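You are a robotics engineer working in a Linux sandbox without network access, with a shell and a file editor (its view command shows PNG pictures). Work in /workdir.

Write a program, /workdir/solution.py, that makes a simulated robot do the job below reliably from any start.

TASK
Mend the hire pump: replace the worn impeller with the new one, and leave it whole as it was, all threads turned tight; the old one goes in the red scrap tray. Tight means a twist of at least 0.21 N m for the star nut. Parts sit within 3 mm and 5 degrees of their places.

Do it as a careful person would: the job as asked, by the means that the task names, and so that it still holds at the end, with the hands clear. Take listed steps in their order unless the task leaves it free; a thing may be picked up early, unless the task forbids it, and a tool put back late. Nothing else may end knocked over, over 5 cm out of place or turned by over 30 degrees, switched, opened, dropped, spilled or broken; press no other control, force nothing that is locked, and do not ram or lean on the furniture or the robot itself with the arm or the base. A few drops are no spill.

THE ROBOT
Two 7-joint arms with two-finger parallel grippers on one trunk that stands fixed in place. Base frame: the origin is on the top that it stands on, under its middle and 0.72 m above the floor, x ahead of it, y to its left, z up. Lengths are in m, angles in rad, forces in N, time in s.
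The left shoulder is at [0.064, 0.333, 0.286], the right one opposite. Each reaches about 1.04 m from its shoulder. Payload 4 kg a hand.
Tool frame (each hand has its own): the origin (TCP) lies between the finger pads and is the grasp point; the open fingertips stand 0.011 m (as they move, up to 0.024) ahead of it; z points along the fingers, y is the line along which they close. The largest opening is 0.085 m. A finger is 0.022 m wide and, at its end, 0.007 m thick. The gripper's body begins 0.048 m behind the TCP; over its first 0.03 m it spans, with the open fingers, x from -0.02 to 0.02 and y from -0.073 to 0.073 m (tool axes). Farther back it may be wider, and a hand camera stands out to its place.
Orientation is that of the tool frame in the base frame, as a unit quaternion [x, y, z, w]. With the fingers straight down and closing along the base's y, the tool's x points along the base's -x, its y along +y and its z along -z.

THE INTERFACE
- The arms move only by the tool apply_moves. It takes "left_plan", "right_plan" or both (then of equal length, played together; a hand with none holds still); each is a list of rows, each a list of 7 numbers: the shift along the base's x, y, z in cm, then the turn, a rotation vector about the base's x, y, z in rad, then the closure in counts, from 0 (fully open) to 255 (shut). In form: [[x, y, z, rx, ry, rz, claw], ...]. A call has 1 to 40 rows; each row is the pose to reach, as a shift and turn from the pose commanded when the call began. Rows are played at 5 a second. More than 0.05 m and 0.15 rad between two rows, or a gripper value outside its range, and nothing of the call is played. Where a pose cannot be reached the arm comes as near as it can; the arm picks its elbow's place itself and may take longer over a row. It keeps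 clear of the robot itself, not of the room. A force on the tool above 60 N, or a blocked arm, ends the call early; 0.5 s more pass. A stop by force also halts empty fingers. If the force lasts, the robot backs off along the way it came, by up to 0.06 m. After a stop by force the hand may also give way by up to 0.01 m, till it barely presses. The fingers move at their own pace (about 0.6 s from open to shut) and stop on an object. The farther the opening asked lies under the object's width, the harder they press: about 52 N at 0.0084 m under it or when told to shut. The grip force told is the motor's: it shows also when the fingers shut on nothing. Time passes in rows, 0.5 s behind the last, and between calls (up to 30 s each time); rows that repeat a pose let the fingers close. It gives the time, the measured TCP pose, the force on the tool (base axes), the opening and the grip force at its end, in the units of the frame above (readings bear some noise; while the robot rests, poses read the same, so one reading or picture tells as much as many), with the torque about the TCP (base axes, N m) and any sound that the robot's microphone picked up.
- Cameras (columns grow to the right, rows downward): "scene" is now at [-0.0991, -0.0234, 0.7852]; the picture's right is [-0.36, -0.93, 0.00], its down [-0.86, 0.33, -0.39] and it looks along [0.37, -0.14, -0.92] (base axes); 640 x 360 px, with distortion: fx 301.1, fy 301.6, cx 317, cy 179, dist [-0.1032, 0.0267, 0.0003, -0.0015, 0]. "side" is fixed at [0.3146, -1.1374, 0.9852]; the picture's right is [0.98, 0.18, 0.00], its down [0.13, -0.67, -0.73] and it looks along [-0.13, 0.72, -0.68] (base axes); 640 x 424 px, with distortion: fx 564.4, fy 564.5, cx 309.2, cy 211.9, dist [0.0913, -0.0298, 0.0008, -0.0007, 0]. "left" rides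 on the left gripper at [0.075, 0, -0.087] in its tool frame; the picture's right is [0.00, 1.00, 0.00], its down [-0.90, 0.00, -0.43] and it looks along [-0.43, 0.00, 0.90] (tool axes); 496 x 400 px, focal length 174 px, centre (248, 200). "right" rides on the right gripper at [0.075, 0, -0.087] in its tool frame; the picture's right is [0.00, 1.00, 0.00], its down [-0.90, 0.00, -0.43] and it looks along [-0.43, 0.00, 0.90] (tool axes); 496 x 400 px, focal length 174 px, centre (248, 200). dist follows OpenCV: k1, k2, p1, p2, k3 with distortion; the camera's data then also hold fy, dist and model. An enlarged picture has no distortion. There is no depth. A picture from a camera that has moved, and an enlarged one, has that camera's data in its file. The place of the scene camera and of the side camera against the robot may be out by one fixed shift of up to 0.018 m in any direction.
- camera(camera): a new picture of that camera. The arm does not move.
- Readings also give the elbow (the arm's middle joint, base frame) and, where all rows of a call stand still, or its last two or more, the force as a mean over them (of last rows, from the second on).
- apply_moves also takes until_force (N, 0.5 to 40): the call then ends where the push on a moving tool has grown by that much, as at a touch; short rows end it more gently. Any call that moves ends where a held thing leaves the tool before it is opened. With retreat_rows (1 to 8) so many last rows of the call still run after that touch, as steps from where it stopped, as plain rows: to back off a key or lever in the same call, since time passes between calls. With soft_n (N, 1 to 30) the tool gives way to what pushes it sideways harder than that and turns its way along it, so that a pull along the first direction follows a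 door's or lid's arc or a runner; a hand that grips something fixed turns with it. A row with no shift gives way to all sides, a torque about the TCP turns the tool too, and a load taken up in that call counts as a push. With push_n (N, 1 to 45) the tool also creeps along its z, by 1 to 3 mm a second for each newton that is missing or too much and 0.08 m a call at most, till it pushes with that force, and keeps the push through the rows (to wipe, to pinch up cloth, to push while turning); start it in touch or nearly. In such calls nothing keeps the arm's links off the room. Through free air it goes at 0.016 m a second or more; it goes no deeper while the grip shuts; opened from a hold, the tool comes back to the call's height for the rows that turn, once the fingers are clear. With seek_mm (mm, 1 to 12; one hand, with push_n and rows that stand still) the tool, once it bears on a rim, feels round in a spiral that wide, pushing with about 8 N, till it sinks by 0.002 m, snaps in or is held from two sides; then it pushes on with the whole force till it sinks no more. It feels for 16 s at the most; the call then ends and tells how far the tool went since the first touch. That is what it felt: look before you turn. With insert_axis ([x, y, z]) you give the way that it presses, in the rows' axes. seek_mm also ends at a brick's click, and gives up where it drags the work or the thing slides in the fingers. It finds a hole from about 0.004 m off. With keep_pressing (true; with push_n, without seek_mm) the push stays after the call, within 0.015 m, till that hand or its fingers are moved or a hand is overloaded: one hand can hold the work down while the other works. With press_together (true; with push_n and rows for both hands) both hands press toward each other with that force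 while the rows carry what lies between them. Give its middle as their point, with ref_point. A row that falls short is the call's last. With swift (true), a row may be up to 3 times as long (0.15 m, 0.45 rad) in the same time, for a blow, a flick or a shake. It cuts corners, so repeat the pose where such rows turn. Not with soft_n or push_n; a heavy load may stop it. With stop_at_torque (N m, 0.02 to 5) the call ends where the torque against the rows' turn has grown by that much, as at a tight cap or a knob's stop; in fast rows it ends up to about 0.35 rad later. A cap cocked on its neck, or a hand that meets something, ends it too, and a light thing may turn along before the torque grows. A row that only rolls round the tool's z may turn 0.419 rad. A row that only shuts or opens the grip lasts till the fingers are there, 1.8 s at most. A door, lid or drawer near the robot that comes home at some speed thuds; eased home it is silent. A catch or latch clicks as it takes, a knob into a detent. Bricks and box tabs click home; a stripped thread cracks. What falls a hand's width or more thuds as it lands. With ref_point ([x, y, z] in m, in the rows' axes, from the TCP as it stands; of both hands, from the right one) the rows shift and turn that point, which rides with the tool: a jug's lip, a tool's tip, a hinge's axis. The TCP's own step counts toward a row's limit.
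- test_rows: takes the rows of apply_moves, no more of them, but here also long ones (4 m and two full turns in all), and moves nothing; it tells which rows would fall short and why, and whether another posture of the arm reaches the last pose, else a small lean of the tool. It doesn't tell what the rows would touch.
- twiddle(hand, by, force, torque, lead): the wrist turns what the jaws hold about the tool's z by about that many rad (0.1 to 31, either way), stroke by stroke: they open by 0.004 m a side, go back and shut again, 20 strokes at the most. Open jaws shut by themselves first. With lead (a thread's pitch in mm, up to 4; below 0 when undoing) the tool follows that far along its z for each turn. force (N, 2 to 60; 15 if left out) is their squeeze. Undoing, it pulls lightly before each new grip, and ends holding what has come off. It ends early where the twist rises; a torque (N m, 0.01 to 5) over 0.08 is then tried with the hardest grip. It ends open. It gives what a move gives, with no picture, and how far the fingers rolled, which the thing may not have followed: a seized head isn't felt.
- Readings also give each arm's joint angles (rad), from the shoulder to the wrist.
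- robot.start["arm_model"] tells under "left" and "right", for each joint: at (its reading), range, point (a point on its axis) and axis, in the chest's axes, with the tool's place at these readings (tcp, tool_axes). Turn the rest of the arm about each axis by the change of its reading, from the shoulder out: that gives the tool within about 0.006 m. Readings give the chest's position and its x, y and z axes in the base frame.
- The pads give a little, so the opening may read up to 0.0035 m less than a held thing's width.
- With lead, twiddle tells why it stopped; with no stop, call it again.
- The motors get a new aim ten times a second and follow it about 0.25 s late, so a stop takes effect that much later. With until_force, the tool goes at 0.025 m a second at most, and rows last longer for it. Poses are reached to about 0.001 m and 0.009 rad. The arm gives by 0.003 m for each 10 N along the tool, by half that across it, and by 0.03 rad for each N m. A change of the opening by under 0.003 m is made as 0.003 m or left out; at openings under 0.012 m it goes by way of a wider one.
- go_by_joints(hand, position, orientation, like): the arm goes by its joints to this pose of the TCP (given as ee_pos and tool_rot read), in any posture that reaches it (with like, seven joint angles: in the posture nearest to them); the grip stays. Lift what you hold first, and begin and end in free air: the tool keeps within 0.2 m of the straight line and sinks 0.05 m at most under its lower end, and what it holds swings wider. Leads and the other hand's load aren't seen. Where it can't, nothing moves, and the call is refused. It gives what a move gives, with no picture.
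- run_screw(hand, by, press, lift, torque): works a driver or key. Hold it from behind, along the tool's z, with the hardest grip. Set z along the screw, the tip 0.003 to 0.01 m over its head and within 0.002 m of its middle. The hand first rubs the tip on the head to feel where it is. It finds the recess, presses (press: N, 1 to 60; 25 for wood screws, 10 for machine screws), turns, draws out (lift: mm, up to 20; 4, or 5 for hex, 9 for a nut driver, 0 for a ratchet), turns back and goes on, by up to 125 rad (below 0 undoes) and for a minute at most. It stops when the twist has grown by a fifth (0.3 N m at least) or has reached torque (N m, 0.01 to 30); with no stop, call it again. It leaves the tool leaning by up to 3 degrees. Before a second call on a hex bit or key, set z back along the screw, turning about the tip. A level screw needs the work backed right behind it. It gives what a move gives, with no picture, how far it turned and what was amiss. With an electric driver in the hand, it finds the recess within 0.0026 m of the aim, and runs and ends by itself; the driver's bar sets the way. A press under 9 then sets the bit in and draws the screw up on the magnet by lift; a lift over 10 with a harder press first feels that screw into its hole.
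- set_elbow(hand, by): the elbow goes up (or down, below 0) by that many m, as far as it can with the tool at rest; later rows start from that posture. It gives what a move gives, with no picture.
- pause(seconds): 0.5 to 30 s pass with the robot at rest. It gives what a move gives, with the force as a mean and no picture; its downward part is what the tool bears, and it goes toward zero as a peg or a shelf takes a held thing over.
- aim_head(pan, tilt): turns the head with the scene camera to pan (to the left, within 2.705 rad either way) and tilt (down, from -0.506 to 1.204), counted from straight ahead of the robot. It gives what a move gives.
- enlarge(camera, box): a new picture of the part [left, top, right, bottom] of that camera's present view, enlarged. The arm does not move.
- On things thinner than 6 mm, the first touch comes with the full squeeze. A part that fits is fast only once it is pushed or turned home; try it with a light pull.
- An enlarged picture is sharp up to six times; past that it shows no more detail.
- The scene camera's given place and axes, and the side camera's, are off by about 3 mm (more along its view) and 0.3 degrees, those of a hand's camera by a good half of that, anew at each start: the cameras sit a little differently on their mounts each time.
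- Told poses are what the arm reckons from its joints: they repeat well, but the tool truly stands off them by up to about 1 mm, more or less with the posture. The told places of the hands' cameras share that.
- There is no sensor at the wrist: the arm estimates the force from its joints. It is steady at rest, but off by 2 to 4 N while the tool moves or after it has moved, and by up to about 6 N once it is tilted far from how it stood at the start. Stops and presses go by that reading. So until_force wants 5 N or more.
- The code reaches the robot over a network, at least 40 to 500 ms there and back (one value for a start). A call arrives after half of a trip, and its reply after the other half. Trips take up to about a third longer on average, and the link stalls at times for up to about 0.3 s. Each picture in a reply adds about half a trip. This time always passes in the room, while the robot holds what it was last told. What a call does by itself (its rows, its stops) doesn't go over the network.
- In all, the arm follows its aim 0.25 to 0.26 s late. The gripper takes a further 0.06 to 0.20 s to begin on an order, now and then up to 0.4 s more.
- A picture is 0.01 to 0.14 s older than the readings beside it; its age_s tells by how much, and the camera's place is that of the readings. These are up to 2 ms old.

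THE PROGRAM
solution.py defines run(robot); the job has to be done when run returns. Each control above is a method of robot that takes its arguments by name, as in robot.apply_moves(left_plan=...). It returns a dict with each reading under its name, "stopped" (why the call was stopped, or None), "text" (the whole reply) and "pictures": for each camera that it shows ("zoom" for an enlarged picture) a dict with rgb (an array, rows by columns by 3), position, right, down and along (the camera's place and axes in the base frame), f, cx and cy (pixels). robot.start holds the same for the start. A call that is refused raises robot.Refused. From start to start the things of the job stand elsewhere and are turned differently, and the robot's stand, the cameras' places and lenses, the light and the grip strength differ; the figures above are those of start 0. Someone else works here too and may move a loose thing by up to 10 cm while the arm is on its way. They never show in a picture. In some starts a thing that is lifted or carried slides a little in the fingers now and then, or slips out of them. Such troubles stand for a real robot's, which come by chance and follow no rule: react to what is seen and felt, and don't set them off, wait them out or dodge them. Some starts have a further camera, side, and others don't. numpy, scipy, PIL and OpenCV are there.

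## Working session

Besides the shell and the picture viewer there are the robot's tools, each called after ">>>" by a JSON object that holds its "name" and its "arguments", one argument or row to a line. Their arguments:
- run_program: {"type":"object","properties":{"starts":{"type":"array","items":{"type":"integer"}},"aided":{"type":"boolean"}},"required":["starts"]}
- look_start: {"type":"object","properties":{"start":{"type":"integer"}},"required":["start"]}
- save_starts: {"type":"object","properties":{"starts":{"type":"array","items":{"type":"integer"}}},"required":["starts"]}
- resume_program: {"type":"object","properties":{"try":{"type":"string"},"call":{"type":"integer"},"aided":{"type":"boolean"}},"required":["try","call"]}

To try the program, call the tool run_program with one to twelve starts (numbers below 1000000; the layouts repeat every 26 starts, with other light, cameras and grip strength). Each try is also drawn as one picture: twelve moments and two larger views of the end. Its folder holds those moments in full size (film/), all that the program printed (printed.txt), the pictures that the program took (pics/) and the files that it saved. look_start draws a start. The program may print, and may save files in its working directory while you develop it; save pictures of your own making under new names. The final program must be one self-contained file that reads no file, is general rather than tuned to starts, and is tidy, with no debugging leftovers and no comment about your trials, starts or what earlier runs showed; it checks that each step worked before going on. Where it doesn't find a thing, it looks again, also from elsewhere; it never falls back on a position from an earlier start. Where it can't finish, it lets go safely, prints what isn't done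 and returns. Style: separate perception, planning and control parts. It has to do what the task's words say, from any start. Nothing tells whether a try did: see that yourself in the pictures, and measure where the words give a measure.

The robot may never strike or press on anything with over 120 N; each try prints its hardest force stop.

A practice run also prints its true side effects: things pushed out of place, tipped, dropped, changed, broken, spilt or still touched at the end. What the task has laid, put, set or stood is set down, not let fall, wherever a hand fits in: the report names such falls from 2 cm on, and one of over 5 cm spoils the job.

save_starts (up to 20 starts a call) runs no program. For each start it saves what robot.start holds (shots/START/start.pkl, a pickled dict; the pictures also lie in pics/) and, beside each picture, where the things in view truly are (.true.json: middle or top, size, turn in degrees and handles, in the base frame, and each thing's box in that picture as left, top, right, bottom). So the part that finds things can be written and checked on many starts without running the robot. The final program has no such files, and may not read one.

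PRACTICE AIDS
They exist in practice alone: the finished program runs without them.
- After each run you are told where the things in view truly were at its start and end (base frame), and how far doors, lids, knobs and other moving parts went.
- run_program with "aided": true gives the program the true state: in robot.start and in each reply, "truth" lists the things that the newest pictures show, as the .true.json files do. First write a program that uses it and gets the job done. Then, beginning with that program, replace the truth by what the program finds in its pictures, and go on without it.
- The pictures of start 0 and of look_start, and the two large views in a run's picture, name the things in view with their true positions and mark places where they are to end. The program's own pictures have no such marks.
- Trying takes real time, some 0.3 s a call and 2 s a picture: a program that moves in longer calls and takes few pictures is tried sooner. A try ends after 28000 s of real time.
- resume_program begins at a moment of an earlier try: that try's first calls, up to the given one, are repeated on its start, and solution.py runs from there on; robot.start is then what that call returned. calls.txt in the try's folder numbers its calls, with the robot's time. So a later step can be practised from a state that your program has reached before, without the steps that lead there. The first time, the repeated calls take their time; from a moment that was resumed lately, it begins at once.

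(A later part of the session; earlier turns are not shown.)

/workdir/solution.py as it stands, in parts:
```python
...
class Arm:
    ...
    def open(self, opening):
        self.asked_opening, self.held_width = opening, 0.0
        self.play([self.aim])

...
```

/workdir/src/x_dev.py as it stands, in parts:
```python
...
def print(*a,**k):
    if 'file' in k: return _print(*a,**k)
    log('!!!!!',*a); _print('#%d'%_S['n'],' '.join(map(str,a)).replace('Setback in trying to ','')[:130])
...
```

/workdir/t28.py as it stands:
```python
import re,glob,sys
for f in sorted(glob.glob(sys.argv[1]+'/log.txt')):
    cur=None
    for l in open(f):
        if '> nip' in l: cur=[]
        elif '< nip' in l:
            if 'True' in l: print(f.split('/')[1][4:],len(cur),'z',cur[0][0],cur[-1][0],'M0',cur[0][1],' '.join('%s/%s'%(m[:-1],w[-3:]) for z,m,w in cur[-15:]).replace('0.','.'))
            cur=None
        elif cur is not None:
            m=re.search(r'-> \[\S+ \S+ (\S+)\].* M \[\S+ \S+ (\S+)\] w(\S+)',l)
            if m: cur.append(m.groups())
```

>>> {"name": "run_program", "arguments": {
  "starts": [3000,3001,3002,3003,3004,3005,3006,3007,3008,3009,3010,3011]
}}

```text
start 3000: the program ran to its end; ended at 1304 s after 736 calls; force stops 0; side effects: none; picture: runs/041_start3000/film.png
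truly, at the start (base frame, m): wear plate middle [0.11, -0.1, 0.146], turned -90.0 degrees; strainer middle [0.11, -0.1, 0.163], turned -90.0 degrees; new impeller middle [0.215, -0.294, 0.018], turned 119.0 degrees; star nut middle [0.11, -0.022, 0.155], turned -90.0 degrees; star nut middle [0.11, -0.178, 0.155], turned -90.0 degrees; scrap top [0.1, 0.15, 0.004], turned -90.0 degrees; leaflet middle [0.503, -0.016, 0.133], turned -81.0 degrees
truly, at the end (base frame, m): wear plate middle [0.11, -0.101, 0.146], turned -90.0 degrees; strainer middle [0.111, -0.101, 0.163], turned -90.0 degrees; new impeller middle [0.11, -0.1, 0.132], turned 74.0 degrees; star nut middle [0.11, -0.022, 0.155], turned -64.0 degrees; star nut middle [0.11, -0.178, 0.155], turned -69.0 degrees; worn impeller middle [0.101, 0.128, 0.022], turned -60.0 degrees; scrap top [0.1, 0.15, 0.004], turned -90.0 degrees
The pump has its new impeller and is whole and tight; the worn one lies in the scrap tray.

start 3001: the program ran to its end; ended at 1135 s after 658 calls; force stops 0; side effects: none; picture: runs/041_start3001/film.png
truly, at the start (base frame, m): wear plate middle [0.417, -0.007, 0.146], turned 135.0 degrees; strainer middle [0.417, -0.007, 0.163], turned 135.0 degrees; new impeller middle [0.23, 0.19, 0.018], turned -107.0 degrees; star nut middle [0.472, -0.062, 0.155], turned 135.0 degrees; star nut middle [0.362, 0.048, 0.155], turned 135.0 degrees; scrap top [0.601, -0.177, 0.004], turned 135.0 degrees; leaflet middle [0.324, -0.271, 0.133], turned 151.0 degrees
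truly, at the end (base frame, m): wear plate middle [0.418, -0.008, 0.146], turned 135.0 degrees; strainer middle [0.418, -0.007, 0.163], turned 135.0 degrees; new impeller middle [0.417, -0.007, 0.132], turned -55.0 degrees; star nut middle [0.472, -0.062, 0.155], turned -151.0 degrees; star nut middle [0.362, 0.048, 0.155], turned -150.0 degrees; worn impeller middle [0.589, -0.165, 0.022], turned 135.0 degrees; scrap top [0.601, -0.177, 0.004], turned 135.0 degrees; electric cross screwdriver middle [0.024, -0.909, 0.159], turned -45.0 degrees; leaflet middle [-0.107, -0.531, 0.133], turned -45.0 degrees; way bar (green end pushed in: it drives in; red: o middle [0.021, -0.913, 0.108], slid to 0.005 (shut -0.005, open 0.005)
truly, parts that move: way bar (green end pushed in: it drives in; red: o slides from -5 (shut) to 5 (open) mm: 5 at the start, 5 to 5 on the way, 5 at the end
The pump has its new impeller and is whole and tight; the worn one lies in the scrap tray.

start 3002: the program ran to its end; ended at 1021 s after 674 calls; force stops 0; side effects: none; picture: runs/041_start3002/film.png
truly, at the start (base frame, m): wear plate middle [0.19, 0.0, 0.146], turned 90.0 degrees; strainer middle [0.19, 0.0, 0.163], turned 90.0 degrees; new impeller middle [0.012, 0.201, 0.018], turned -110.0 degrees; star nut middle [0.19, -0.078, 0.155], turned 90.0 degrees; star nut middle [0.19, 0.078, 0.155], turned 90.0 degrees; scrap top [0.2, -0.25, 0.004], turned 90.0 degrees; red scrap tray middle [0.2, -0.25, 0.015], turned 90.0 degrees
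truly, at the end (base frame, m): wear plate middle [0.19, -0.001, 0.146], turned 90.0 degrees; strainer middle [0.191, 0.001, 0.163], turned 90.0 degrees; new impeller middle [0.19, 0.0, 0.132], turned -155.0 degrees; star nut middle [0.19, -0.078, 0.155], turned -104.0 degrees; star nut middle [0.19, 0.078, 0.155], turned 35.0 degrees; worn impeller middle [0.202, -0.233, 0.022], turned 90.0 degrees; scrap top [0.2, -0.25, 0.004], turned 90.0 degrees
The pump has its new impeller and is whole and tight; the worn one lies in the scrap tray.

start 3003: the program ran to its end; ended at 938 s after 638 calls; force stops 0; side effects: none; picture: runs/041_start3003/film.png
truly, at the start (base frame, m): wear plate middle [0.417, -0.007, 0.146], turned 135.0 degrees; strainer middle [0.417, -0.007, 0.163], turned 135.0 degrees; new impeller middle [0.296, 0.158, 0.018], turned 73.0 degrees; star nut middle [0.472, -0.062, 0.155], turned 135.0 degrees; star nut middle [0.362, 0.048, 0.155], turned 135.0 degrees; scrap top [0.601, -0.177, 0.004], turned 135.0 degrees; leaflet middle [0.228, -0.185, 0.133], turned 140.0 degrees
truly, at the end (base frame, m): wear plate middle [0.417, -0.006, 0.146], turned 135.0 degrees; strainer middle [0.417, -0.006, 0.163], turned 135.0 degrees; new impeller middle [0.417, -0.007, 0.132], turned 28.0 degrees; star nut middle [0.472, -0.062, 0.155], turned -150.0 degrees; star nut middle [0.362, 0.048, 0.155], turned -134.0 degrees; worn impeller middle [0.59, -0.165, 0.022], turned 135.0 degrees; scrap top [0.601, -0.177, 0.004], turned 135.0 degrees; electric cross screwdriver middle [0.024, -0.909, 0.159], turned -45.0 degrees; leaflet middle [-0.107, -0.531, 0.133], turned -45.0 degrees; way bar (green end pushed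 in: it drives in; red: o middle [0.021, -0.913, 0.108], slid to 0.005 (shut -0.005, open 0.005)
truly, parts that move: way bar (green end pushed in: it drives in; red: o slides from -5 (shut) to 5 (open) mm: 5 at the start, 5 to 5 on the way, 5 at the end
The pump has its new impeller and is whole and tight; the worn one lies in the scrap tray.

start 3004: the program ran to its end; ended at 994 s after 636 calls; force stops 0; side effects: none; picture: runs/041_start3004/film.png
truly, at the start (base frame, m): wear plate middle [0.417, -0.007, 0.146], turned 135.0 degrees; strainer middle [0.417, -0.007, 0.163], turned 135.0 degrees; new impeller middle [0.275, 0.14, 0.018], turned 180.0 degrees; star nut middle [0.472, -0.062, 0.155], turned 135.0 degrees; star nut middle [0.362, 0.048, 0.155], turned 135.0 degrees; scrap top [0.601, -0.177, 0.004], turned 135.0 degrees; leaflet middle [0.27, -0.183, 0.133], turned 146.0 degrees; red scrap tray middle [0.601, -0.177, 0.015], turned 135.0 degrees
truly, at the end (base frame, m): wear plate middle [0.416, -0.007, 0.146], turned 135.0 degrees; strainer middle [0.417, -0.007, 0.163], turned 135.0 degrees; new impeller middle [0.417, -0.007, 0.132], turned -120.0 degrees; star nut middle [0.472, -0.062, 0.155], turned 105.0 degrees; star nut middle [0.362, 0.048, 0.155], turned -150.0 degrees; worn impeller middle [0.59, -0.162, 0.022], turned 135.0 degrees; scrap top [0.601, -0.177, 0.004], turned 135.0 degrees; electric cross screwdriver middle [0.024, -0.909, 0.159], turned -45.0 degrees; leaflet middle [-0.107, -0.531, 0.133], turned -45.0 degrees; way bar (green end pushed in: it drives in; red: o middle [0.021, -0.913, 0.108], slid to 0.005 (shut -0.005, open 0.005)
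truly, parts that move: way bar (green end pushed in: it drives in; red: o slides from -5 (shut) to 5 (open) mm: 5 at the start, 5 to 5 on the way, 5 at the end
The pump has its new impeller and is whole and tight; the worn one lies in the scrap tray.

start 3005: the program ran to its end; ended at 1223 s after 757 calls; force stops 0; side effects: none; picture: runs/041_start3005/film.png
truly, at the start (base frame, m): wear plate middle [0.11, -0.1, 0.146], turned -90.0 degrees; strainer middle [0.11, -0.1, 0.163], turned -90.0 degrees; new impeller middle [0.213, -0.282, 0.018], turned 57.0 degrees; star nut middle [0.11, -0.022, 0.155], turned -90.0 degrees; star nut middle [0.11, -0.178, 0.155], turned -90.0 degrees; scrap top [0.1, 0.15, 0.004], turned -90.0 degrees; leaflet middle [0.456, -0.201, 0.133], turned -102.0 degrees
truly, at the end (base frame, m): wear plate middle [0.109, -0.099, 0.146], turned -90.0 degrees; strainer middle [0.11, -0.099, 0.163], turned -90.0 degrees; new impeller middle [0.11, -0.1, 0.132], turned 27.0 degrees; star nut middle [0.11, -0.022, 0.155], turned -80.0 degrees; star nut middle [0.11, -0.178, 0.155], turned -99.0 degrees; worn impeller middle [0.101, 0.13, 0.022], turned -60.0 degrees; scrap top [0.1, 0.15, 0.004], turned -90.0 degrees
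The pump has its new impeller and is whole and tight; the worn one lies in the scrap tray.

start 3006: the program ran to its end; ended at 1199 s after 706 calls; force stops 0; side effects: none; picture: runs/041_start3006/film.png
truly, at the start (base frame, m): wear plate middle [0.417, -0.007, 0.146], turned 135.0 degrees; strainer middle [0.417, -0.007, 0.163], turned 135.0 degrees; new impeller middle [0.265, 0.159, 0.018], turned -118.0 degrees; star nut middle [0.472, -0.062, 0.155], turned 135.0 degrees; star nut middle [0.362, 0.048, 0.155], turned 135.0 degrees; scrap top [0.601, -0.177, 0.004], turned 135.0 degrees; leaflet middle [0.24, -0.211, 0.133], turned 147.0 degrees
truly, at the end (base frame, m): wear plate middle [0.416, -0.006, 0.146], turned 135.0 degrees; strainer middle [0.418, -0.007, 0.163], turned 135.0 degrees; new impeller middle [0.417, -0.007, 0.132], turned 145.0 degrees; star nut middle [0.472, -0.062, 0.155], turned -150.0 degrees; star nut middle [0.362, 0.048, 0.155], turned -133.0 degrees; worn impeller middle [0.589, -0.167, 0.022], turned 135.0 degrees; scrap top [0.601, -0.177, 0.004], turned 135.0 degrees; electric cross screwdriver middle [0.024, -0.909, 0.159], turned -45.0 degrees; leaflet middle [-0.107, -0.531, 0.133], turned -45.0 degrees; way bar (green end pushed in: it drives in; red: o middle [0.021, -0.913, 0.108], slid to 0.005 (shut -0.005, open 0.005)
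truly, parts that move: way bar (green end pushed in: it drives in; red: o slides from -5 (shut) to 5 (open) mm: 5 at the start, 5 to 5 on the way, 5 at the end
Setback in trying to fit the new impeller: the fingers did not close on it
Setback in trying to fit the new impeller: it slipped out of the fingers
The pump has its new impeller and is whole and tight; the worn one lies in the scrap tray.

start 3007: the program ran to its end; ended at 1054 s after 707 calls; force stops 0; side effects: none; picture: runs/041_start3007/film.png
truly, at the start (base frame, m): wear plate middle [0.346, -0.007, 0.146], turned 135.0 degrees; strainer middle [0.346, -0.007, 0.163], turned 135.0 degrees; new impeller middle [0.233, 0.158, 0.018], turned 93.0 degrees; star nut middle [0.402, -0.062, 0.155], turned 135.0 degrees; star nut middle [0.291, 0.048, 0.155], turned 135.0 degrees; scrap top [0.53, -0.177, 0.004], turned 135.0 degrees; leaflet middle [0.27, -0.247, 0.133], turned 147.0 degrees; red scrap tray middle [0.53, -0.177, 0.015], turned 135.0 degrees
truly, at the end (base frame, m): wear plate middle [0.347, -0.007, 0.146], turned 135.0 degrees; strainer middle [0.347, -0.007, 0.163], turned 135.0 degrees; new impeller middle [0.346, -0.007, 0.132], turned 49.0 degrees; star nut middle [0.402, -0.062, 0.155], turned -141.0 degrees; star nut middle [0.291, 0.048, 0.155], turned -142.0 degrees; worn impeller middle [0.519, -0.163, 0.022], turned 135.0 degrees; scrap top [0.531, -0.177, 0.004], turned 135.0 degrees; electric cross screwdriver middle [-0.046, -0.909, 0.159], turned -45.0 degrees
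Setback in trying to take off the star nut: the arm fell short
Setback in trying to take off the strainer: it slipped out of the fingers
The pump has its new impeller and is whole and tight; the worn one lies in the scrap tray.

start 3008: the program ran to its end; ended at 1114 s after 752 calls; force stops 0; side effects: none; picture: runs/041_start3008/film.png
truly, at the start (base frame, m): wear plate middle [0.11, -0.1, 0.146], turned -90.0 degrees; strainer middle [0.11, -0.1, 0.163], turned -90.0 degrees; new impeller middle [0.191, -0.266, 0.018], turned -62.0 degrees; star nut middle [0.11, -0.022, 0.155], turned -90.0 degrees; star nut middle [0.11, -0.178, 0.155], turned -90.0 degrees; scrap top [0.1, 0.15, 0.004], turned -90.0 degrees; leaflet middle [0.483, -0.066, 0.133], turned -96.0 degrees
truly, at the end (base frame, m): wear plate middle [0.11, -0.1, 0.146], turned -90.0 degrees; strainer middle [0.11, -0.1, 0.163], turned -90.0 degrees; new impeller middle [0.11, -0.1, 0.132], turned -62.0 degrees; star nut middle [0.11, -0.022, 0.155], turned -67.0 degrees; star nut middle [0.11, -0.178, 0.155], turned -144.0 degrees; worn impeller middle [0.1, 0.129, 0.022], turned -60.0 degrees; scrap top [0.1, 0.15, 0.004], turned -90.0 degrees
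The pump has its new impeller and is whole and tight; the worn one lies in the scrap tray.

start 3009: the program ran to its end; ended at 893 s after 618 calls; force stops 0; side effects: none; picture: runs/041_start3009/film.png
truly, at the start (base frame, m): wear plate middle [0.417, -0.007, 0.146], turned 135.0 degrees; strainer middle [0.417, -0.007, 0.163], turned 135.0 degrees; new impeller middle [0.294, 0.196, 0.018], turned -132.0 degrees; star nut middle [0.472, -0.062, 0.155], turned 135.0 degrees; star nut middle [0.362, 0.048, 0.155], turned 135.0 degrees; scrap top [0.601, -0.177, 0.004], turned 135.0 degrees; leaflet middle [0.309, -0.304, 0.133], turned 131.0 degrees; red scrap tray middle [0.601, -0.177, 0.015], turned 135.0 degrees
truly, at the end (base frame, m): wear plate middle [0.417, -0.008, 0.146], turned 135.0 degrees; strainer middle [0.417, -0.008, 0.163], turned 135.0 degrees; new impeller middle [0.417, -0.007, 0.132], turned -146.0 degrees; star nut middle [0.472, -0.062, 0.155], turned -135.0 degrees; star nut middle [0.362, 0.048, 0.155], turned -129.0 degrees; worn impeller middle [0.589, -0.165, 0.022], turned 134.0 degrees; scrap top [0.601, -0.177, 0.004], turned 135.0 degrees; electric cross screwdriver middle [0.024, -0.909, 0.159], turned -45.0 degrees; leaflet middle [-0.107, -0.531, 0.133], turned -45.0 degrees; way bar (green end pushed in: it drives in; red: o middle [0.021, -0.913, 0.108], slid to 0.005 (shut -0.005, open 0.005)
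truly, parts that move: way bar (green end pushed in: it drives in; red: o slides from -5 (shut) to 5 (open) mm: 5 at the start, 5 to 5 on the way, 5 at the end
The pump has its new impeller and is whole and tight; the worn one lies in the scrap tray.

start 3010: the program ran to its end; ended at 1042 s after 636 calls; force stops 0; side effects: none; picture: runs/041_start3010/film.png
truly, at the start (base frame, m): wear plate middle [0.417, -0.007, 0.146], turned 135.0 degrees; strainer middle [0.417, -0.007, 0.163], turned 135.0 degrees; new impeller middle [0.168, 0.086, 0.018], turned 141.0 degrees; star nut middle [0.472, -0.062, 0.155], turned 135.0 degrees; star nut middle [0.362, 0.048, 0.155], turned 135.0 degrees; scrap top [0.601, -0.177, 0.004], turned 135.0 degrees; leaflet middle [0.291, -0.247, 0.133], turned 127.0 degrees
truly, at the end (base frame, m): wear plate middle [0.417, -0.008, 0.146], turned 135.0 degrees; strainer middle [0.418, -0.008, 0.163], turned 135.0 degrees; new impeller middle [0.417, -0.007, 0.132], turned 97.0 degrees; star nut middle [0.472, -0.062, 0.155], turned -136.0 degrees; star nut middle [0.362, 0.048, 0.155], turned -135.0 degrees; worn impeller middle [0.588, -0.165, 0.022], turned 135.0 degrees; scrap top [0.601, -0.177, 0.004], turned 135.0 degrees; electric cross screwdriver middle [0.024, -0.909, 0.159], turned -45.0 degrees; leaflet middle [-0.107, -0.531, 0.133], turned -45.0 degrees; way bar (green end pushed in: it drives in; red: o middle [0.021, -0.913, 0.108], slid to 0.005 (shut -0.005, open 0.005)
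truly, parts that move: way bar (green end pushed in: it drives in; red: o slides from -5 (shut) to 5 (open) mm: 5 at the start, 5 to 5 on the way, 5 at the end
The pump has its new impeller and is whole and tight; the worn one lies in the scrap tray.

start 3011: the program ran to its end; ended at 1057 s after 693 calls; force stops 0; side effects: none; picture: runs/041_start3011/film.png
truly, at the start (base frame, m): wear plate middle [0.417, -0.007, 0.146], turned 135.0 degrees; strainer middle [0.417, -0.007, 0.163], turned 135.0 degrees; new impeller middle [0.22, 0.143, 0.018], turned 107.0 degrees; star nut middle [0.472, -0.062, 0.155], turned 135.0 degrees; star nut middle [0.362, 0.048, 0.155], turned 135.0 degrees; scrap top [0.601, -0.177, 0.004], turned 135.0 degrees; leaflet middle [0.291, -0.236, 0.133], turned 147.0 degrees
truly, at the end (base frame, m): wear plate middle [0.418, -0.006, 0.146], turned 135.0 degrees; strainer middle [0.418, -0.006, 0.163], turned 135.0 degrees; new impeller middle [0.417, -0.007, 0.132], turned 76.0 degrees; star nut middle [0.472, -0.062, 0.155], turned -152.0 degrees; star nut middle [0.362, 0.048, 0.155], turned 178.0 degrees; worn impeller middle [0.591, -0.164, 0.022], turned 135.0 degrees; scrap top [0.601, -0.177, 0.004], turned 135.0 degrees; electric cross screwdriver middle [0.024, -0.909, 0.159], turned -45.0 degrees; leaflet middle [-0.107, -0.531, 0.133], turned -45.0 degrees; way bar (green end pushed in: it drives in; red: o middle [0.021, -0.913, 0.108], slid to 0.005 (shut -0.005, open 0.005)
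truly, parts that move: way bar (green end pushed in: it drives in; red: o slides from -5 (shut) to 5 (open) mm: 5 at the start, 5 to 5 on the way, 5 at the end
Setback in trying to screw a star nut tight: the fingers did not close on it
The pump has its new impeller and is whole and tight; the worn one lies in the scrap tray.
```

```bash
cd /workdir && cp solution.py v_041_final.txt && grep -c '_LOG' solution.py; python3 t28.py 'runs/040*' 2>&1 | cut -c1-175; tail -3 runs/041_start3011/calls.txt | cut -c1-200
```

```text
0
start2008 31 z 171.7 172.0 M0 -0.02 -.0/9.0 -.3/9.0 .3/9.0 .1/9.0 .2/9.0 .3/9.0 .7/9.0 .3/9.7 .1/.0 .2/9.7 .0/9.0 .4/8.7 .7/9.0 .5/9.0 .5/9.7
start2008 29 z 172.5 171.8 M0 -0.05 -.0/9.7 -.0/9.7 .0/9.7 -.0/9.7 -.0/9.7 .1/9.7 .2/9.7 .3/9.7 .5/.0 .2/.0 .1/9.7 .2/9.0 .4/8.7 .6/9.0 .7/9.0
start2019 34 z 172.6 171.6 M0 -0.03 .3/9.1 .3/8.8 .3/8.8 .5/8.8 .4/8.8 .5/9.1 .5/9.1 .8/9.1 .6/9.7 .5/.0 .3/9.7 .1/9.1 .6/8.8 .6/9.1 .6/9.7
start2019 27 z 172.2 172.0 M0 0.04 .1/9.7 .0/9.7 -.0/9.7 -.0/9.7 -.2/9.7 -.1/9.7 .2/9.7 .3/9.1 .3/8.8 .5/8.8 .1/8.8 .4/8.8 .7/9.1 .7/9.1 .9/9.1
start2021 30 z 172.2 171.4 M0 0.04 -.0/9.2 .1/9.2 .0/9.2 .2/9.2 .2/9.2 .4/9.2 .5/9.2 .6/9.6 .6/9.9 .3/9.6 .2/9.6 .4/8.9 .7/9.2 .6/9.2 .8/9.2
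start2021 34 z 172.6 171.6 M0 0.05 .1/9.2 .4/9.2 .3/8.9 .6/8.9 .5/8.9 .6/9.2 .7/9.2 .7/9.6 .5/9.6 .2/9.9 .2/9.6 .3/9.2 .6/8.9 .5/9.2 .3/9.6
start2800 9 z 171.6 171.6 M0 0.03 .0/9.2 .3/9.2 .2/9.2 .3/9.2 .4/9.2 .4/9.2 .4/9.2 .7/9.2 .8/9.2
start2800 13 z 172.2 171.8 M0 0.40 .4/.1 .2/9.5 .3/9.2 .6/8.8 .8/9.2 .6/9.2 .6/9.5 .5/9.5 .6/.1 .2/9.5 .1/9.2 .7/8.8 .6/9.5
start2803 38 z 172.2 171.8 M0 0.21 .4/.0 .0/9.7 .2/9.0 .7/8.7 .5/9.0 .9/9.0 .9/9.0 1.0/9.0 .7/9.7 .5/.0 .4/9.7 .3/9.0 .6/8.7 .9/9.0 .7/9.7
start2803 37 z 172.1 171.8 M0 0.13 .5/.0 .4/9.7 .2/9.7 .4/8.7 .6/8.7 .8/9.0 .9/9.0 .8/9.0 .7/9.7 .6/.0 .4/9.7 .2/9.0 .5/8.7 .8/9.0 .7/9.7
start2809 30 z 172.4 171.8 M0 0.09 .2/9.7 .2/9.1 .4/8.8 .5/8.8 .6/8.8 .7/9.1 .8/9.1 .8/9.1 .6/9.7 .4/.0 .3/9.7 .2/9.7 .4/8.8 .7/9.1 .7/9.7
start2809 37 z 172.4 171.6 M0 0.05 .4/9.7 .1/.0 .3/9.7 .2/9.1 .5/8.8 .4/9.1 .5/9.1 .6/9.1 .5/9.7 .3/.0 .2/9.7 .1/9.1 .3/8.8 .5/9.1 .5/9.7
start2817 35 z 172.5 172.0 M0 -0.18 -.0/8.8 -.0/8.8 -.0/8.8 -.0/8.8 -.0/8.8 -.0/8.8 -.0/8.8 .0/8.8 .1/8.8 .1/8.8 .3/9.3 .4/9.3 .5/9.3 .3/9.3 .7/9.3
start2817 15 z 172.2 171.6 M0 0.29 .2/.0 .0/9.5 .0/9.3 .4/8.8 .5/9.3 .5/9.3 .4/9.5 .4/9.5 .1/.0 .1/9.5 .2/9.3 .4/9.3 .3/9.5 .3/9.5 .1/.0
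start2823 11 z 172.3 172.2 M0 0.47 .4/9.7 .5/9.2 .7/9.2 .9/9.2 .6/9.7 .6/9.9 .4/9.7 .2/9.2 .7/8.8 1.0/9.2 .6/9.7
start2823 17 z 172.1 172.0 M0 0.63 .5/9.9 .5/9.9 .5/9.7 .4/9.2 .6/8.8 .7/9.2 .6/9.2 .5/9.7 .2/9.7 .5/9.9 .3/9.7 .1/9.2 .8/8.8 .9/9.2 .7/9.7
691 1050.4 s apply_moves
692 1050.6 s test_rows
693 1056.5 s apply_moves
```

>>> {"name": "run_program", "arguments": {
  "starts": [3012,3013,3014,3015,3016,3017,3018,3019,3020,3021,3022,3023]
}}

```text
start 3012: the program ran to its end; ended at 1189 s after 652 calls; force stops 0; side effects: none; picture: runs/042_start3012/film.png
truly, at the start (base frame, m): wear plate middle [0.417, -0.007, 0.146], turned 135.0 degrees; strainer middle [0.417, -0.007, 0.163], turned 135.0 degrees; new impeller middle [0.186, 0.149, 0.018], turned -56.0 degrees; star nut middle [0.472, -0.062, 0.155], turned 135.0 degrees; star nut middle [0.362, 0.048, 0.155], turned 135.0 degrees; scrap top [0.601, -0.177, 0.004], turned 135.0 degrees; leaflet middle [0.236, -0.17, 0.133], turned 138.0 degrees
truly, at the end (base frame, m): wear plate middle [0.418, -0.007, 0.146], turned 135.0 degrees; strainer middle [0.418, -0.007, 0.163], turned 135.0 degrees; new impeller middle [0.417, -0.007, 0.132], turned -39.0 degrees; star nut middle [0.472, -0.062, 0.155], turned -135.0 degrees; star nut middle [0.362, 0.048, 0.155], turned -151.0 degrees; worn impeller middle [0.589, -0.165, 0.022], turned 135.0 degrees; scrap top [0.601, -0.177, 0.004], turned 135.0 degrees; electric cross screwdriver middle [0.024, -0.909, 0.159], turned -45.0 degrees; leaflet middle [-0.107, -0.531, 0.133], turned -45.0 degrees; way bar (green end pushed in: it drives in; red: o middle [0.021, -0.913, 0.108], slid to 0.005 (shut -0.005, open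 0.005)
truly, parts that move: way bar (green end pushed in: it drives in; red: o slides from -5 (shut) to 5 (open) mm: 5 at the start, 5 to 5 on the way, 5 at the end
The pump has its new impeller and is whole and tight; the worn one lies in the scrap tray.

start 3013: the program ran to its end; ended at 1330 s after 724 calls; force stops 0; side effects: none; picture: runs/042_start3013/film.png
truly, at the start (base frame, m): wear plate middle [0.11, -0.1, 0.146], turned -90.0 degrees; strainer middle [0.11, -0.1, 0.163], turned -90.0 degrees; new impeller middle [0.192, -0.322, 0.018], turned 107.0 degrees; star nut middle [0.11, -0.022, 0.155], turned -90.0 degrees; star nut middle [0.11, -0.178, 0.155], turned -90.0 degrees; scrap top [0.1, 0.15, 0.004], turned -90.0 degrees; leaflet middle [0.503, -0.119, 0.133], turned -89.0 degrees
truly, at the end (base frame, m): wear plate middle [0.111, -0.1, 0.146], turned -90.0 degrees; strainer middle [0.11, -0.1, 0.163], turned -90.0 degrees; new impeller middle [0.11, -0.1, 0.132], turned 1.0 degrees; star nut middle [0.11, -0.022, 0.155], turned -80.0 degrees; star nut middle [0.11, -0.178, 0.155], turned -113.0 degrees; worn impeller middle [0.099, 0.129, 0.022], turned -60.0 degrees; scrap top [0.1, 0.15, 0.004], turned -90.0 degrees
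The pump has its new impeller and is whole and tight; the worn one lies in the scrap tray.

start 3014: the program ran to its end; ended at 1151 s after 656 calls; force stops 0; side effects: none; picture: runs/042_start3014/film.png
truly, at the start (base frame, m): wear plate middle [0.417, -0.007, 0.146], turned 135.0 degrees; strainer middle [0.417, -0.007, 0.163], turned 135.0 degrees; new impeller middle [0.269, 0.257, 0.018], turned 150.0 degrees; star nut middle [0.472, -0.062, 0.155], turned 135.0 degrees; star nut middle [0.362, 0.048, 0.155], turned 135.0 degrees; scrap top [0.601, -0.177, 0.004], turned 135.0 degrees; leaflet middle [0.326, -0.268, 0.133], turned 144.0 degrees
truly, at the end (base frame, m): wear plate middle [0.418, -0.006, 0.146], turned 135.0 degrees; strainer middle [0.418, -0.007, 0.163], turned 135.0 degrees; new impeller middle [0.417, -0.007, 0.132], turned 121.0 degrees; star nut middle [0.472, -0.062, 0.155], turned -141.0 degrees; star nut middle [0.362, 0.048, 0.155], turned -149.0 degrees; worn impeller middle [0.589, -0.166, 0.022], turned 135.0 degrees; scrap top [0.601, -0.177, 0.004], turned 135.0 degrees; electric cross screwdriver middle [0.024, -0.909, 0.159], turned -45.0 degrees; leaflet middle [-0.107, -0.531, 0.133], turned -45.0 degrees; way bar (green end pushed in: it drives in; red: o middle [0.021, -0.913, 0.108], slid to 0.005 (shut -0.005, open 0.005)
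truly, parts that move: way bar (green end pushed in: it drives in; red: o slides from -5 (shut) to 5 (open) mm: 5 at the start, 5 to 5 on the way, 5 at the end
The pump has its new impeller and is whole and tight; the worn one lies in the scrap tray.

start 3015: the program ran to its end; ended at 1054 s after 675 calls; force stops 0; side effects: none; picture: runs/042_start3015/film.png
truly, at the start (base frame, m): wear plate middle [0.417, -0.078, 0.146], turned 135.0 degrees; strainer middle [0.417, -0.078, 0.163], turned 135.0 degrees; new impeller middle [0.209, 0.222, 0.018], turned 19.0 degrees; star nut middle [0.472, -0.133, 0.155], turned 135.0 degrees; star nut middle [0.362, -0.023, 0.155], turned 135.0 degrees; scrap top [0.601, -0.247, 0.004], turned 135.0 degrees; leaflet middle [0.211, -0.193, 0.133], turned 145.0 degrees; red scrap tray middle [0.601, -0.247, 0.015], turned 135.0 degrees
truly, at the end (base frame, m): wear plate middle [0.417, -0.077, 0.146], turned 135.0 degrees; strainer middle [0.417, -0.077, 0.163], turned 135.0 degrees; new impeller middle [0.417, -0.078, 0.132], turned 5.0 degrees; star nut middle [0.472, -0.133, 0.155], turned -140.0 degrees; star nut middle [0.362, -0.023, 0.155], turned 8.0 degrees; worn impeller middle [0.587, -0.237, 0.022], turned 135.0 degrees; scrap top [0.601, -0.248, 0.004], turned 135.0 degrees; leaflet middle [-0.107, -0.602, 0.133], turned -45.0 degrees
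Setback in trying to screw a star nut tight: the fingers did not close on it
The pump has its new impeller and is whole and tight; the worn one lies in the scrap tray.

start 3016: the program ran to its end; ended at 1142 s after 658 calls; force stops 0; side effects: none; picture: runs/042_start3016/film.png
truly, at the start (base frame, m): wear plate middle [0.19, -0.2, 0.146], turned 90.0 degrees; strainer middle [0.19, -0.2, 0.163], turned 90.0 degrees; new impeller middle [0.144, 0.054, 0.018], turned 106.0 degrees; star nut middle [0.19, -0.278, 0.155], turned 90.0 degrees; star nut middle [0.19, -0.122, 0.155], turned 90.0 degrees; scrap top [0.2, -0.45, 0.004], turned 90.0 degrees; red scrap tray middle [0.2, -0.45, 0.015], turned 90.0 degrees
truly, at the end (base frame, m): wear plate middle [0.191, -0.199, 0.146], turned 90.0 degrees; strainer middle [0.191, -0.199, 0.163], turned 90.0 degrees; new impeller middle [0.19, -0.2, 0.132], turned 16.0 degrees; star nut middle [0.19, -0.278, 0.155], turned 149.0 degrees; star nut middle [0.19, -0.122, 0.155], turned 165.0 degrees; worn impeller middle [0.201, -0.433, 0.022], turned 90.0 degrees; scrap top [0.2, -0.45, 0.004], turned 90.0 degrees
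The pump has its new impeller and is whole and tight; the worn one lies in the scrap tray.

start 3017: the program ran to its end; ended at 1010 s after 664 calls; force stops 0; side effects: none; picture: runs/042_start3017/film.png
truly, at the start (base frame, m): wear plate middle [0.19, -0.2, 0.146], turned 90.0 degrees; strainer middle [0.19, -0.2, 0.163], turned 90.0 degrees; new impeller middle [0.155, 0.025, 0.018], turned -147.0 degrees; star nut middle [0.19, -0.278, 0.155], turned 90.0 degrees; star nut middle [0.19, -0.122, 0.155], turned 90.0 degrees; scrap top [0.2, -0.45, 0.004], turned 90.0 degrees
truly, at the end (base frame, m): wear plate middle [0.189, -0.201, 0.146], turned 90.0 degrees; strainer middle [0.189, -0.2, 0.163], turned 90.0 degrees; new impeller middle [0.19, -0.2, 0.132], turned 137.0 degrees; star nut middle [0.19, -0.278, 0.155], turned 148.0 degrees; star nut middle [0.19, -0.122, 0.155], turned 169.0 degrees; worn impeller middle [0.198, -0.432, 0.022], turned 90.0 degrees; scrap top [0.2, -0.451, 0.004], turned 90.0 degrees
The pump has its new impeller and is whole and tight; the worn one lies in the scrap tray.

start 3018: the program ran to its end; ended at 1033 s after 666 calls; force stops 0; side effects: none; picture: runs/042_start3018/film.png
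truly, at the start (base frame, m): wear plate middle [0.19, -0.2, 0.146], turned 90.0 degrees; strainer middle [0.19, -0.2, 0.163], turned 90.0 degrees; new impeller middle [0.148, 0.067, 0.018], turned -72.0 degrees; star nut middle [0.19, -0.278, 0.155], turned 90.0 degrees; star nut middle [0.19, -0.122, 0.155], turned 90.0 degrees; scrap top [0.2, -0.45, 0.004], turned 90.0 degrees
truly, at the end (base frame, m): wear plate middle [0.191, -0.2, 0.146], turned 90.0 degrees; strainer middle [0.191, -0.2, 0.163], turned 90.0 degrees; new impeller middle [0.19, -0.2, 0.132], turned -162.0 degrees; star nut middle [0.19, -0.278, 0.155], turned 150.0 degrees; star nut middle [0.19, -0.122, 0.155], turned 165.0 degrees; worn impeller middle [0.203, -0.433, 0.022], turned 90.0 degrees; scrap top [0.2, -0.45, 0.004], turned 90.0 degrees
The pump has its new impeller and is whole and tight; the worn one lies in the scrap tray.

start 3019: the program ran to its end; ended at 965 s after 644 calls; force stops 0; side effects: none; picture: runs/042_start3019/film.png
truly, at the start (base frame, m): wear plate middle [0.382, 0.028, 0.146], turned 135.0 degrees; strainer middle [0.382, 0.028, 0.163], turned 135.0 degrees; new impeller middle [0.204, 0.199, 0.018], turned 94.0 degrees; star nut middle [0.437, -0.027, 0.155], turned 135.0 degrees; star nut middle [0.327, 0.084, 0.155], turned 135.0 degrees; scrap top [0.566, -0.141, 0.004], turned 135.0 degrees; leaflet middle [0.261, -0.218, 0.133], turned 139.0 degrees; red scrap tray middle [0.566, -0.141, 0.015], turned 135.0 degrees
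truly, at the end (base frame, m): wear plate middle [0.381, 0.028, 0.146], turned 135.0 degrees; strainer middle [0.383, 0.028, 0.163], turned 135.0 degrees; new impeller middle [0.382, 0.028, 0.132], turned 95.0 degrees; star nut middle [0.437, -0.027, 0.155], turned -135.0 degrees; star nut middle [0.327, 0.084, 0.155], turned -149.0 degrees; worn impeller middle [0.555, -0.13, 0.022], turned 135.0 degrees; scrap top [0.566, -0.141, 0.004], turned 135.0 degrees; electric cross screwdriver middle [-0.011, -0.874, 0.159], turned -45.0 degrees
The pump has its new impeller and is whole and tight; the worn one lies in the scrap tray.

start 3020: the program ran to its end; ended at 1048 s after 675 calls; force stops 0; side effects: none; picture: runs/042_start3020/film.png
truly, at the start (base frame, m): wear plate middle [0.19, -0.2, 0.146], turned 90.0 degrees; strainer middle [0.19, -0.2, 0.163], turned 90.0 degrees; new impeller middle [0.235, 0.097, 0.018], turned -10.0 degrees; star nut middle [0.19, -0.278, 0.155], turned 90.0 degrees; star nut middle [0.19, -0.122, 0.155], turned 90.0 degrees; scrap top [0.2, -0.45, 0.004], turned 90.0 degrees; red scrap tray middle [0.2, -0.45, 0.015], turned 90.0 degrees
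truly, at the end (base frame, m): wear plate middle [0.19, -0.2, 0.146], turned 90.0 degrees; strainer middle [0.19, -0.199, 0.163], turned 90.0 degrees; new impeller middle [0.19, -0.2, 0.132], turned -20.0 degrees; star nut middle [0.19, -0.278, 0.155], turned 136.0 degrees; star nut middle [0.19, -0.122, 0.155], turned 165.0 degrees; worn impeller middle [0.201, -0.431, 0.022], turned 90.0 degrees; scrap top [0.2, -0.45, 0.004], turned 90.0 degrees
Setback in trying to refit the wear plate: the fingers did not close on it
The pump has its new impeller and is whole and tight; the worn one lies in the scrap tray.

start 3021: the program ran to its end; ended at 1090 s after 681 calls; force stops 0; side effects: none; picture: runs/042_start3021/film.png
truly, at the start (base frame, m): wear plate middle [0.19, -0.2, 0.146], turned 90.0 degrees; strainer middle [0.19, -0.2, 0.163], turned 90.0 degrees; new impeller middle [0.179, 0.1, 0.018], turned 112.0 degrees; star nut middle [0.19, -0.278, 0.155], turned 90.0 degrees; star nut middle [0.19, -0.122, 0.155], turned 90.0 degrees; scrap top [0.2, -0.45, 0.004], turned 90.0 degrees; red scrap tray middle [0.2, -0.45, 0.015], turned 90.0 degrees
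truly, at the end (base frame, m): wear plate middle [0.19, -0.201, 0.146], turned 90.0 degrees; strainer middle [0.191, -0.2, 0.163], turned 90.0 degrees; new impeller middle [0.19, -0.2, 0.132], turned 80.0 degrees; star nut middle [0.19, -0.278, 0.155], turned -16.0 degrees; star nut middle [0.19, -0.122, 0.155], turned 163.0 degrees; worn impeller middle [0.2, -0.435, 0.022], turned 89.0 degrees; scrap top [0.2, -0.45, 0.004], turned 90.0 degrees
The pump has its new impeller and is whole and tight; the worn one lies in the scrap tray.

start 3022: the program ran to its end; ended at 1049 s after 670 calls; force stops 0; side effects: none; picture: runs/042_start3022/film.png
truly, at the start (base frame, m): wear plate middle [0.19, -0.1, 0.146], turned 90.0 degrees; strainer middle [0.19, -0.1, 0.163], turned 90.0 degrees; new impeller middle [0.105, 0.181, 0.018], turned 21.0 degrees; star nut middle [0.19, -0.178, 0.155], turned 90.0 degrees; star nut middle [0.19, -0.022, 0.155], turned 90.0 degrees; scrap top [0.2, -0.35, 0.004], turned 90.0 degrees
truly, at the end (base frame, m): wear plate middle [0.189, -0.1, 0.146], turned 90.0 degrees; strainer middle [0.189, -0.1, 0.163], turned 90.0 degrees; new impeller middle [0.19, -0.1, 0.132], turned -10.0 degrees; star nut middle [0.19, -0.178, 0.155], turned 177.0 degrees; star nut middle [0.19, -0.022, 0.155], turned 169.0 degrees; worn impeller middle [0.2, -0.332, 0.022], turned 105.0 degrees; scrap top [0.2, -0.35, 0.004], turned 90.0 degrees
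Setback in trying to refit the wear plate: it slipped out of the fingers
The pump has its new impeller and is whole and tight; the worn one lies in the scrap tray.

start 3023: the program ran to its end; ended at 1021 s after 646 calls; force stops 0; side effects: none; picture: runs/042_start3023/film.png
truly, at the start (base frame, m): wear plate middle [0.417, -0.007, 0.146], turned 135.0 degrees; strainer middle [0.417, -0.007, 0.163], turned 135.0 degrees; new impeller middle [0.305, 0.192, 0.018], turned -113.0 degrees; star nut middle [0.472, -0.062, 0.155], turned 135.0 degrees; star nut middle [0.362, 0.048, 0.155], turned 135.0 degrees; scrap top [0.601, -0.177, 0.004], turned 135.0 degrees; leaflet middle [0.288, -0.259, 0.133], turned 137.0 degrees
truly, at the end (base frame, m): wear plate middle [0.418, -0.006, 0.146], turned 135.0 degrees; strainer middle [0.418, -0.007, 0.163], turned 135.0 degrees; new impeller middle [0.417, -0.007, 0.132], turned -144.0 degrees; star nut middle [0.472, -0.062, 0.155], turned -152.0 degrees; star nut middle [0.362, 0.048, 0.155], turned -136.0 degrees; worn impeller middle [0.592, -0.163, 0.022], turned 135.0 degrees; scrap top [0.601, -0.177, 0.004], turned 135.0 degrees; electric cross screwdriver middle [0.024, -0.909, 0.159], turned -45.0 degrees; leaflet middle [-0.107, -0.531, 0.133], turned -45.0 degrees; way bar (green end pushed in: it drives in; red: o middle [0.021, -0.913, 0.108], slid to 0.005 (shut -0.005, open 0.005)
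truly, parts that move: way bar (green end pushed in: it drives in; red: o slides from -5 (shut) to 5 (open) mm: 5 at the start, 5 to 5 on the way, 5 at the end
The pump has its new impeller and is whole and tight; the worn one lies in the scrap tray.
```

```bash
cd /workdir && cmp solution.py v_041_final.txt && echo same && python3 -c "import ast;ast.parse(open('solution.py').read());print('parses')"; grep -n 'truth\|pickle\|_LOG' solution.py; tail -4 solution.py; grep -h Setback runs/04[12]*/printed.txt | sort | uniq -c; grep -l Setback runs/04[12]*/printed.txt; python3 - <<'EOF'
import cv2,glob,numpy as np
ims=[]
for f in sorted(glob.glob('runs/042*/film.png'))[2:]:
    im=cv2.imread(f); t=cv2.resize(im[600:],(800,250),interpolation=cv2.INTER_AREA)
    cv2.putText(t,f.split('start')[1][:4],(5,30),0,0.8,(255,0,255),2); ims.append(t)
cv2.imwrite('/tmp/ends.jpg',np.vstack([np.hstack(ims[i:i+2]) for i in range(0,10,2)]))
EOF
```

```text
same
parses


def run(robot):
    Job(robot).run()
      1 Setback in trying to fit the new impeller: it slipped out of the fingers
      1 Setback in trying to fit the new impeller: the fingers did not close on it
      1 Setback in trying to refit the wear plate: it slipped out of the fingers
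      1 Setback in trying to refit the wear plate: the fingers did not close on it
      2 Setback in trying to screw a star nut tight: the fingers did not close on it
      1 Setback in trying to take off the star nut: the arm fell short
      1 Setback in trying to take off the strainer: it slipped out of the fingers
runs/041_start3006/printed.txt
runs/041_start3007/printed.txt
runs/041_start3011/printed.txt
runs/042_start3015/printed.txt
runs/042_start3020/printed.txt
runs/042_start3022/printed.txt
```

View /tmp/ends.jpg

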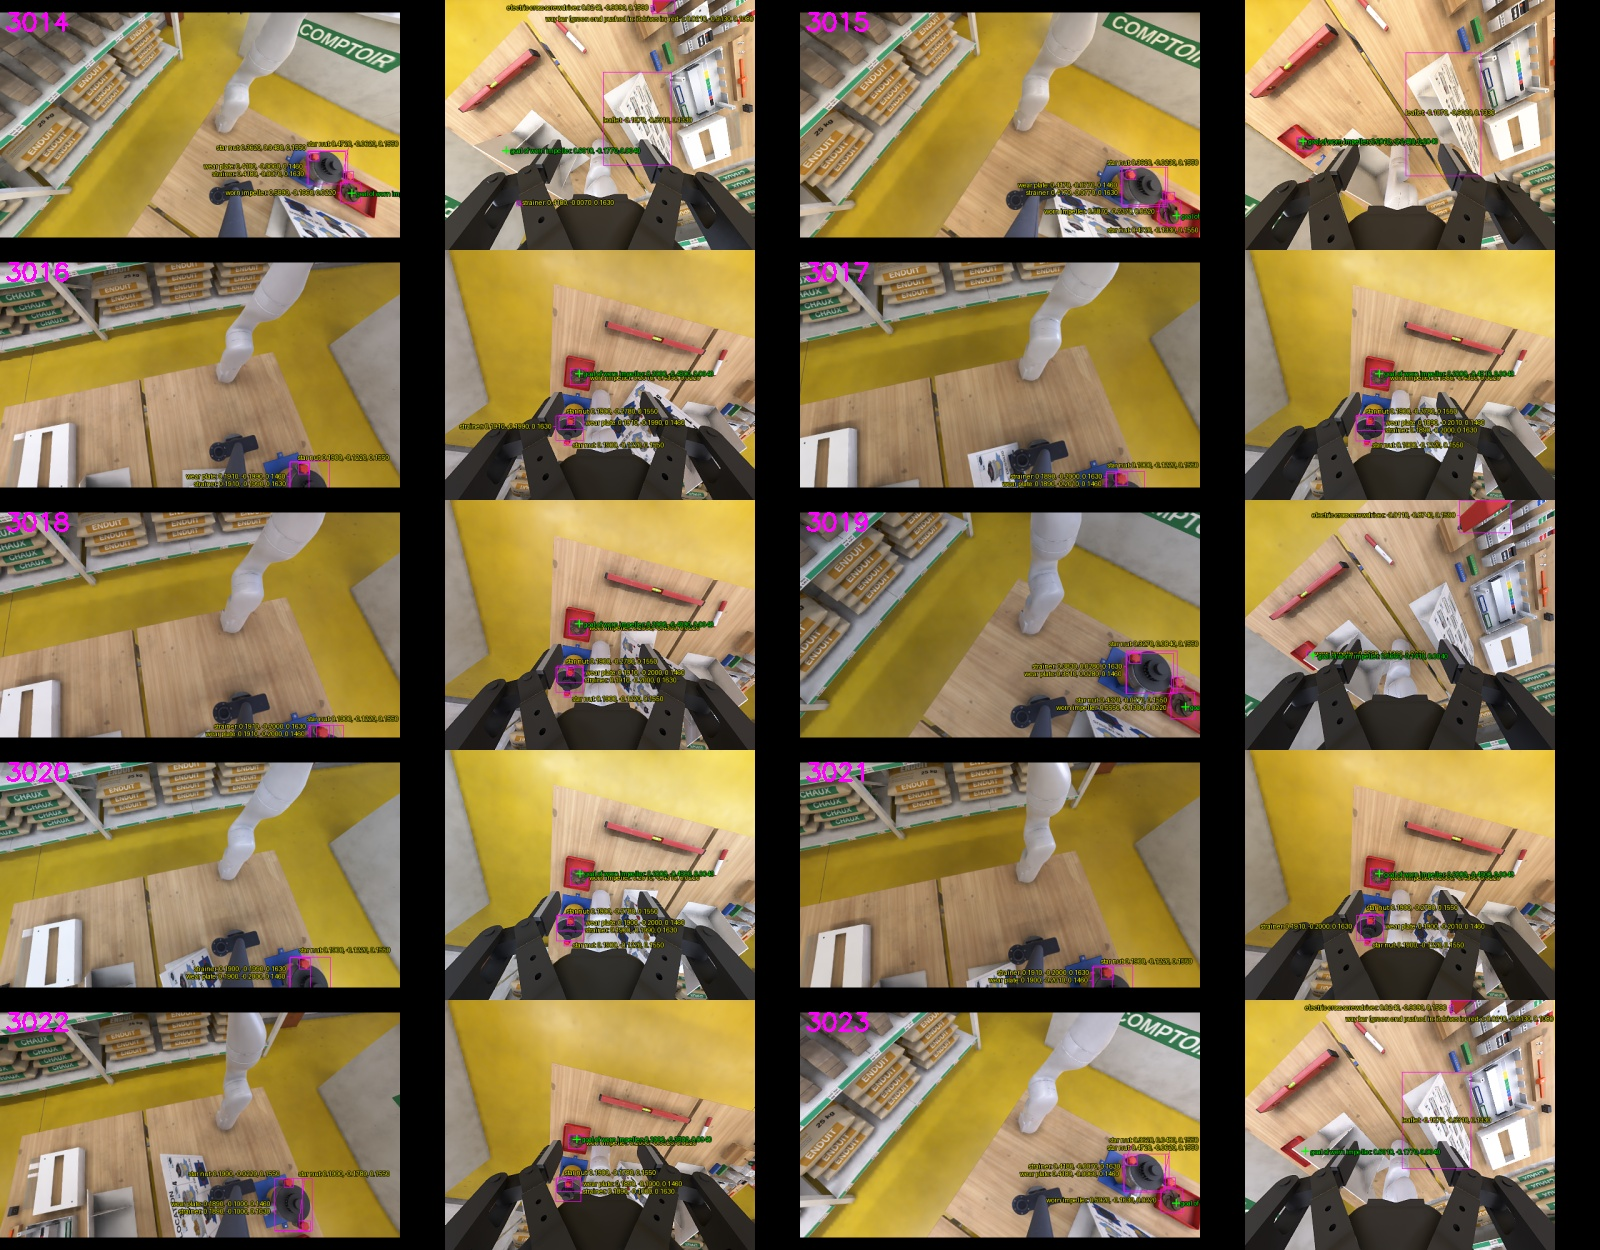

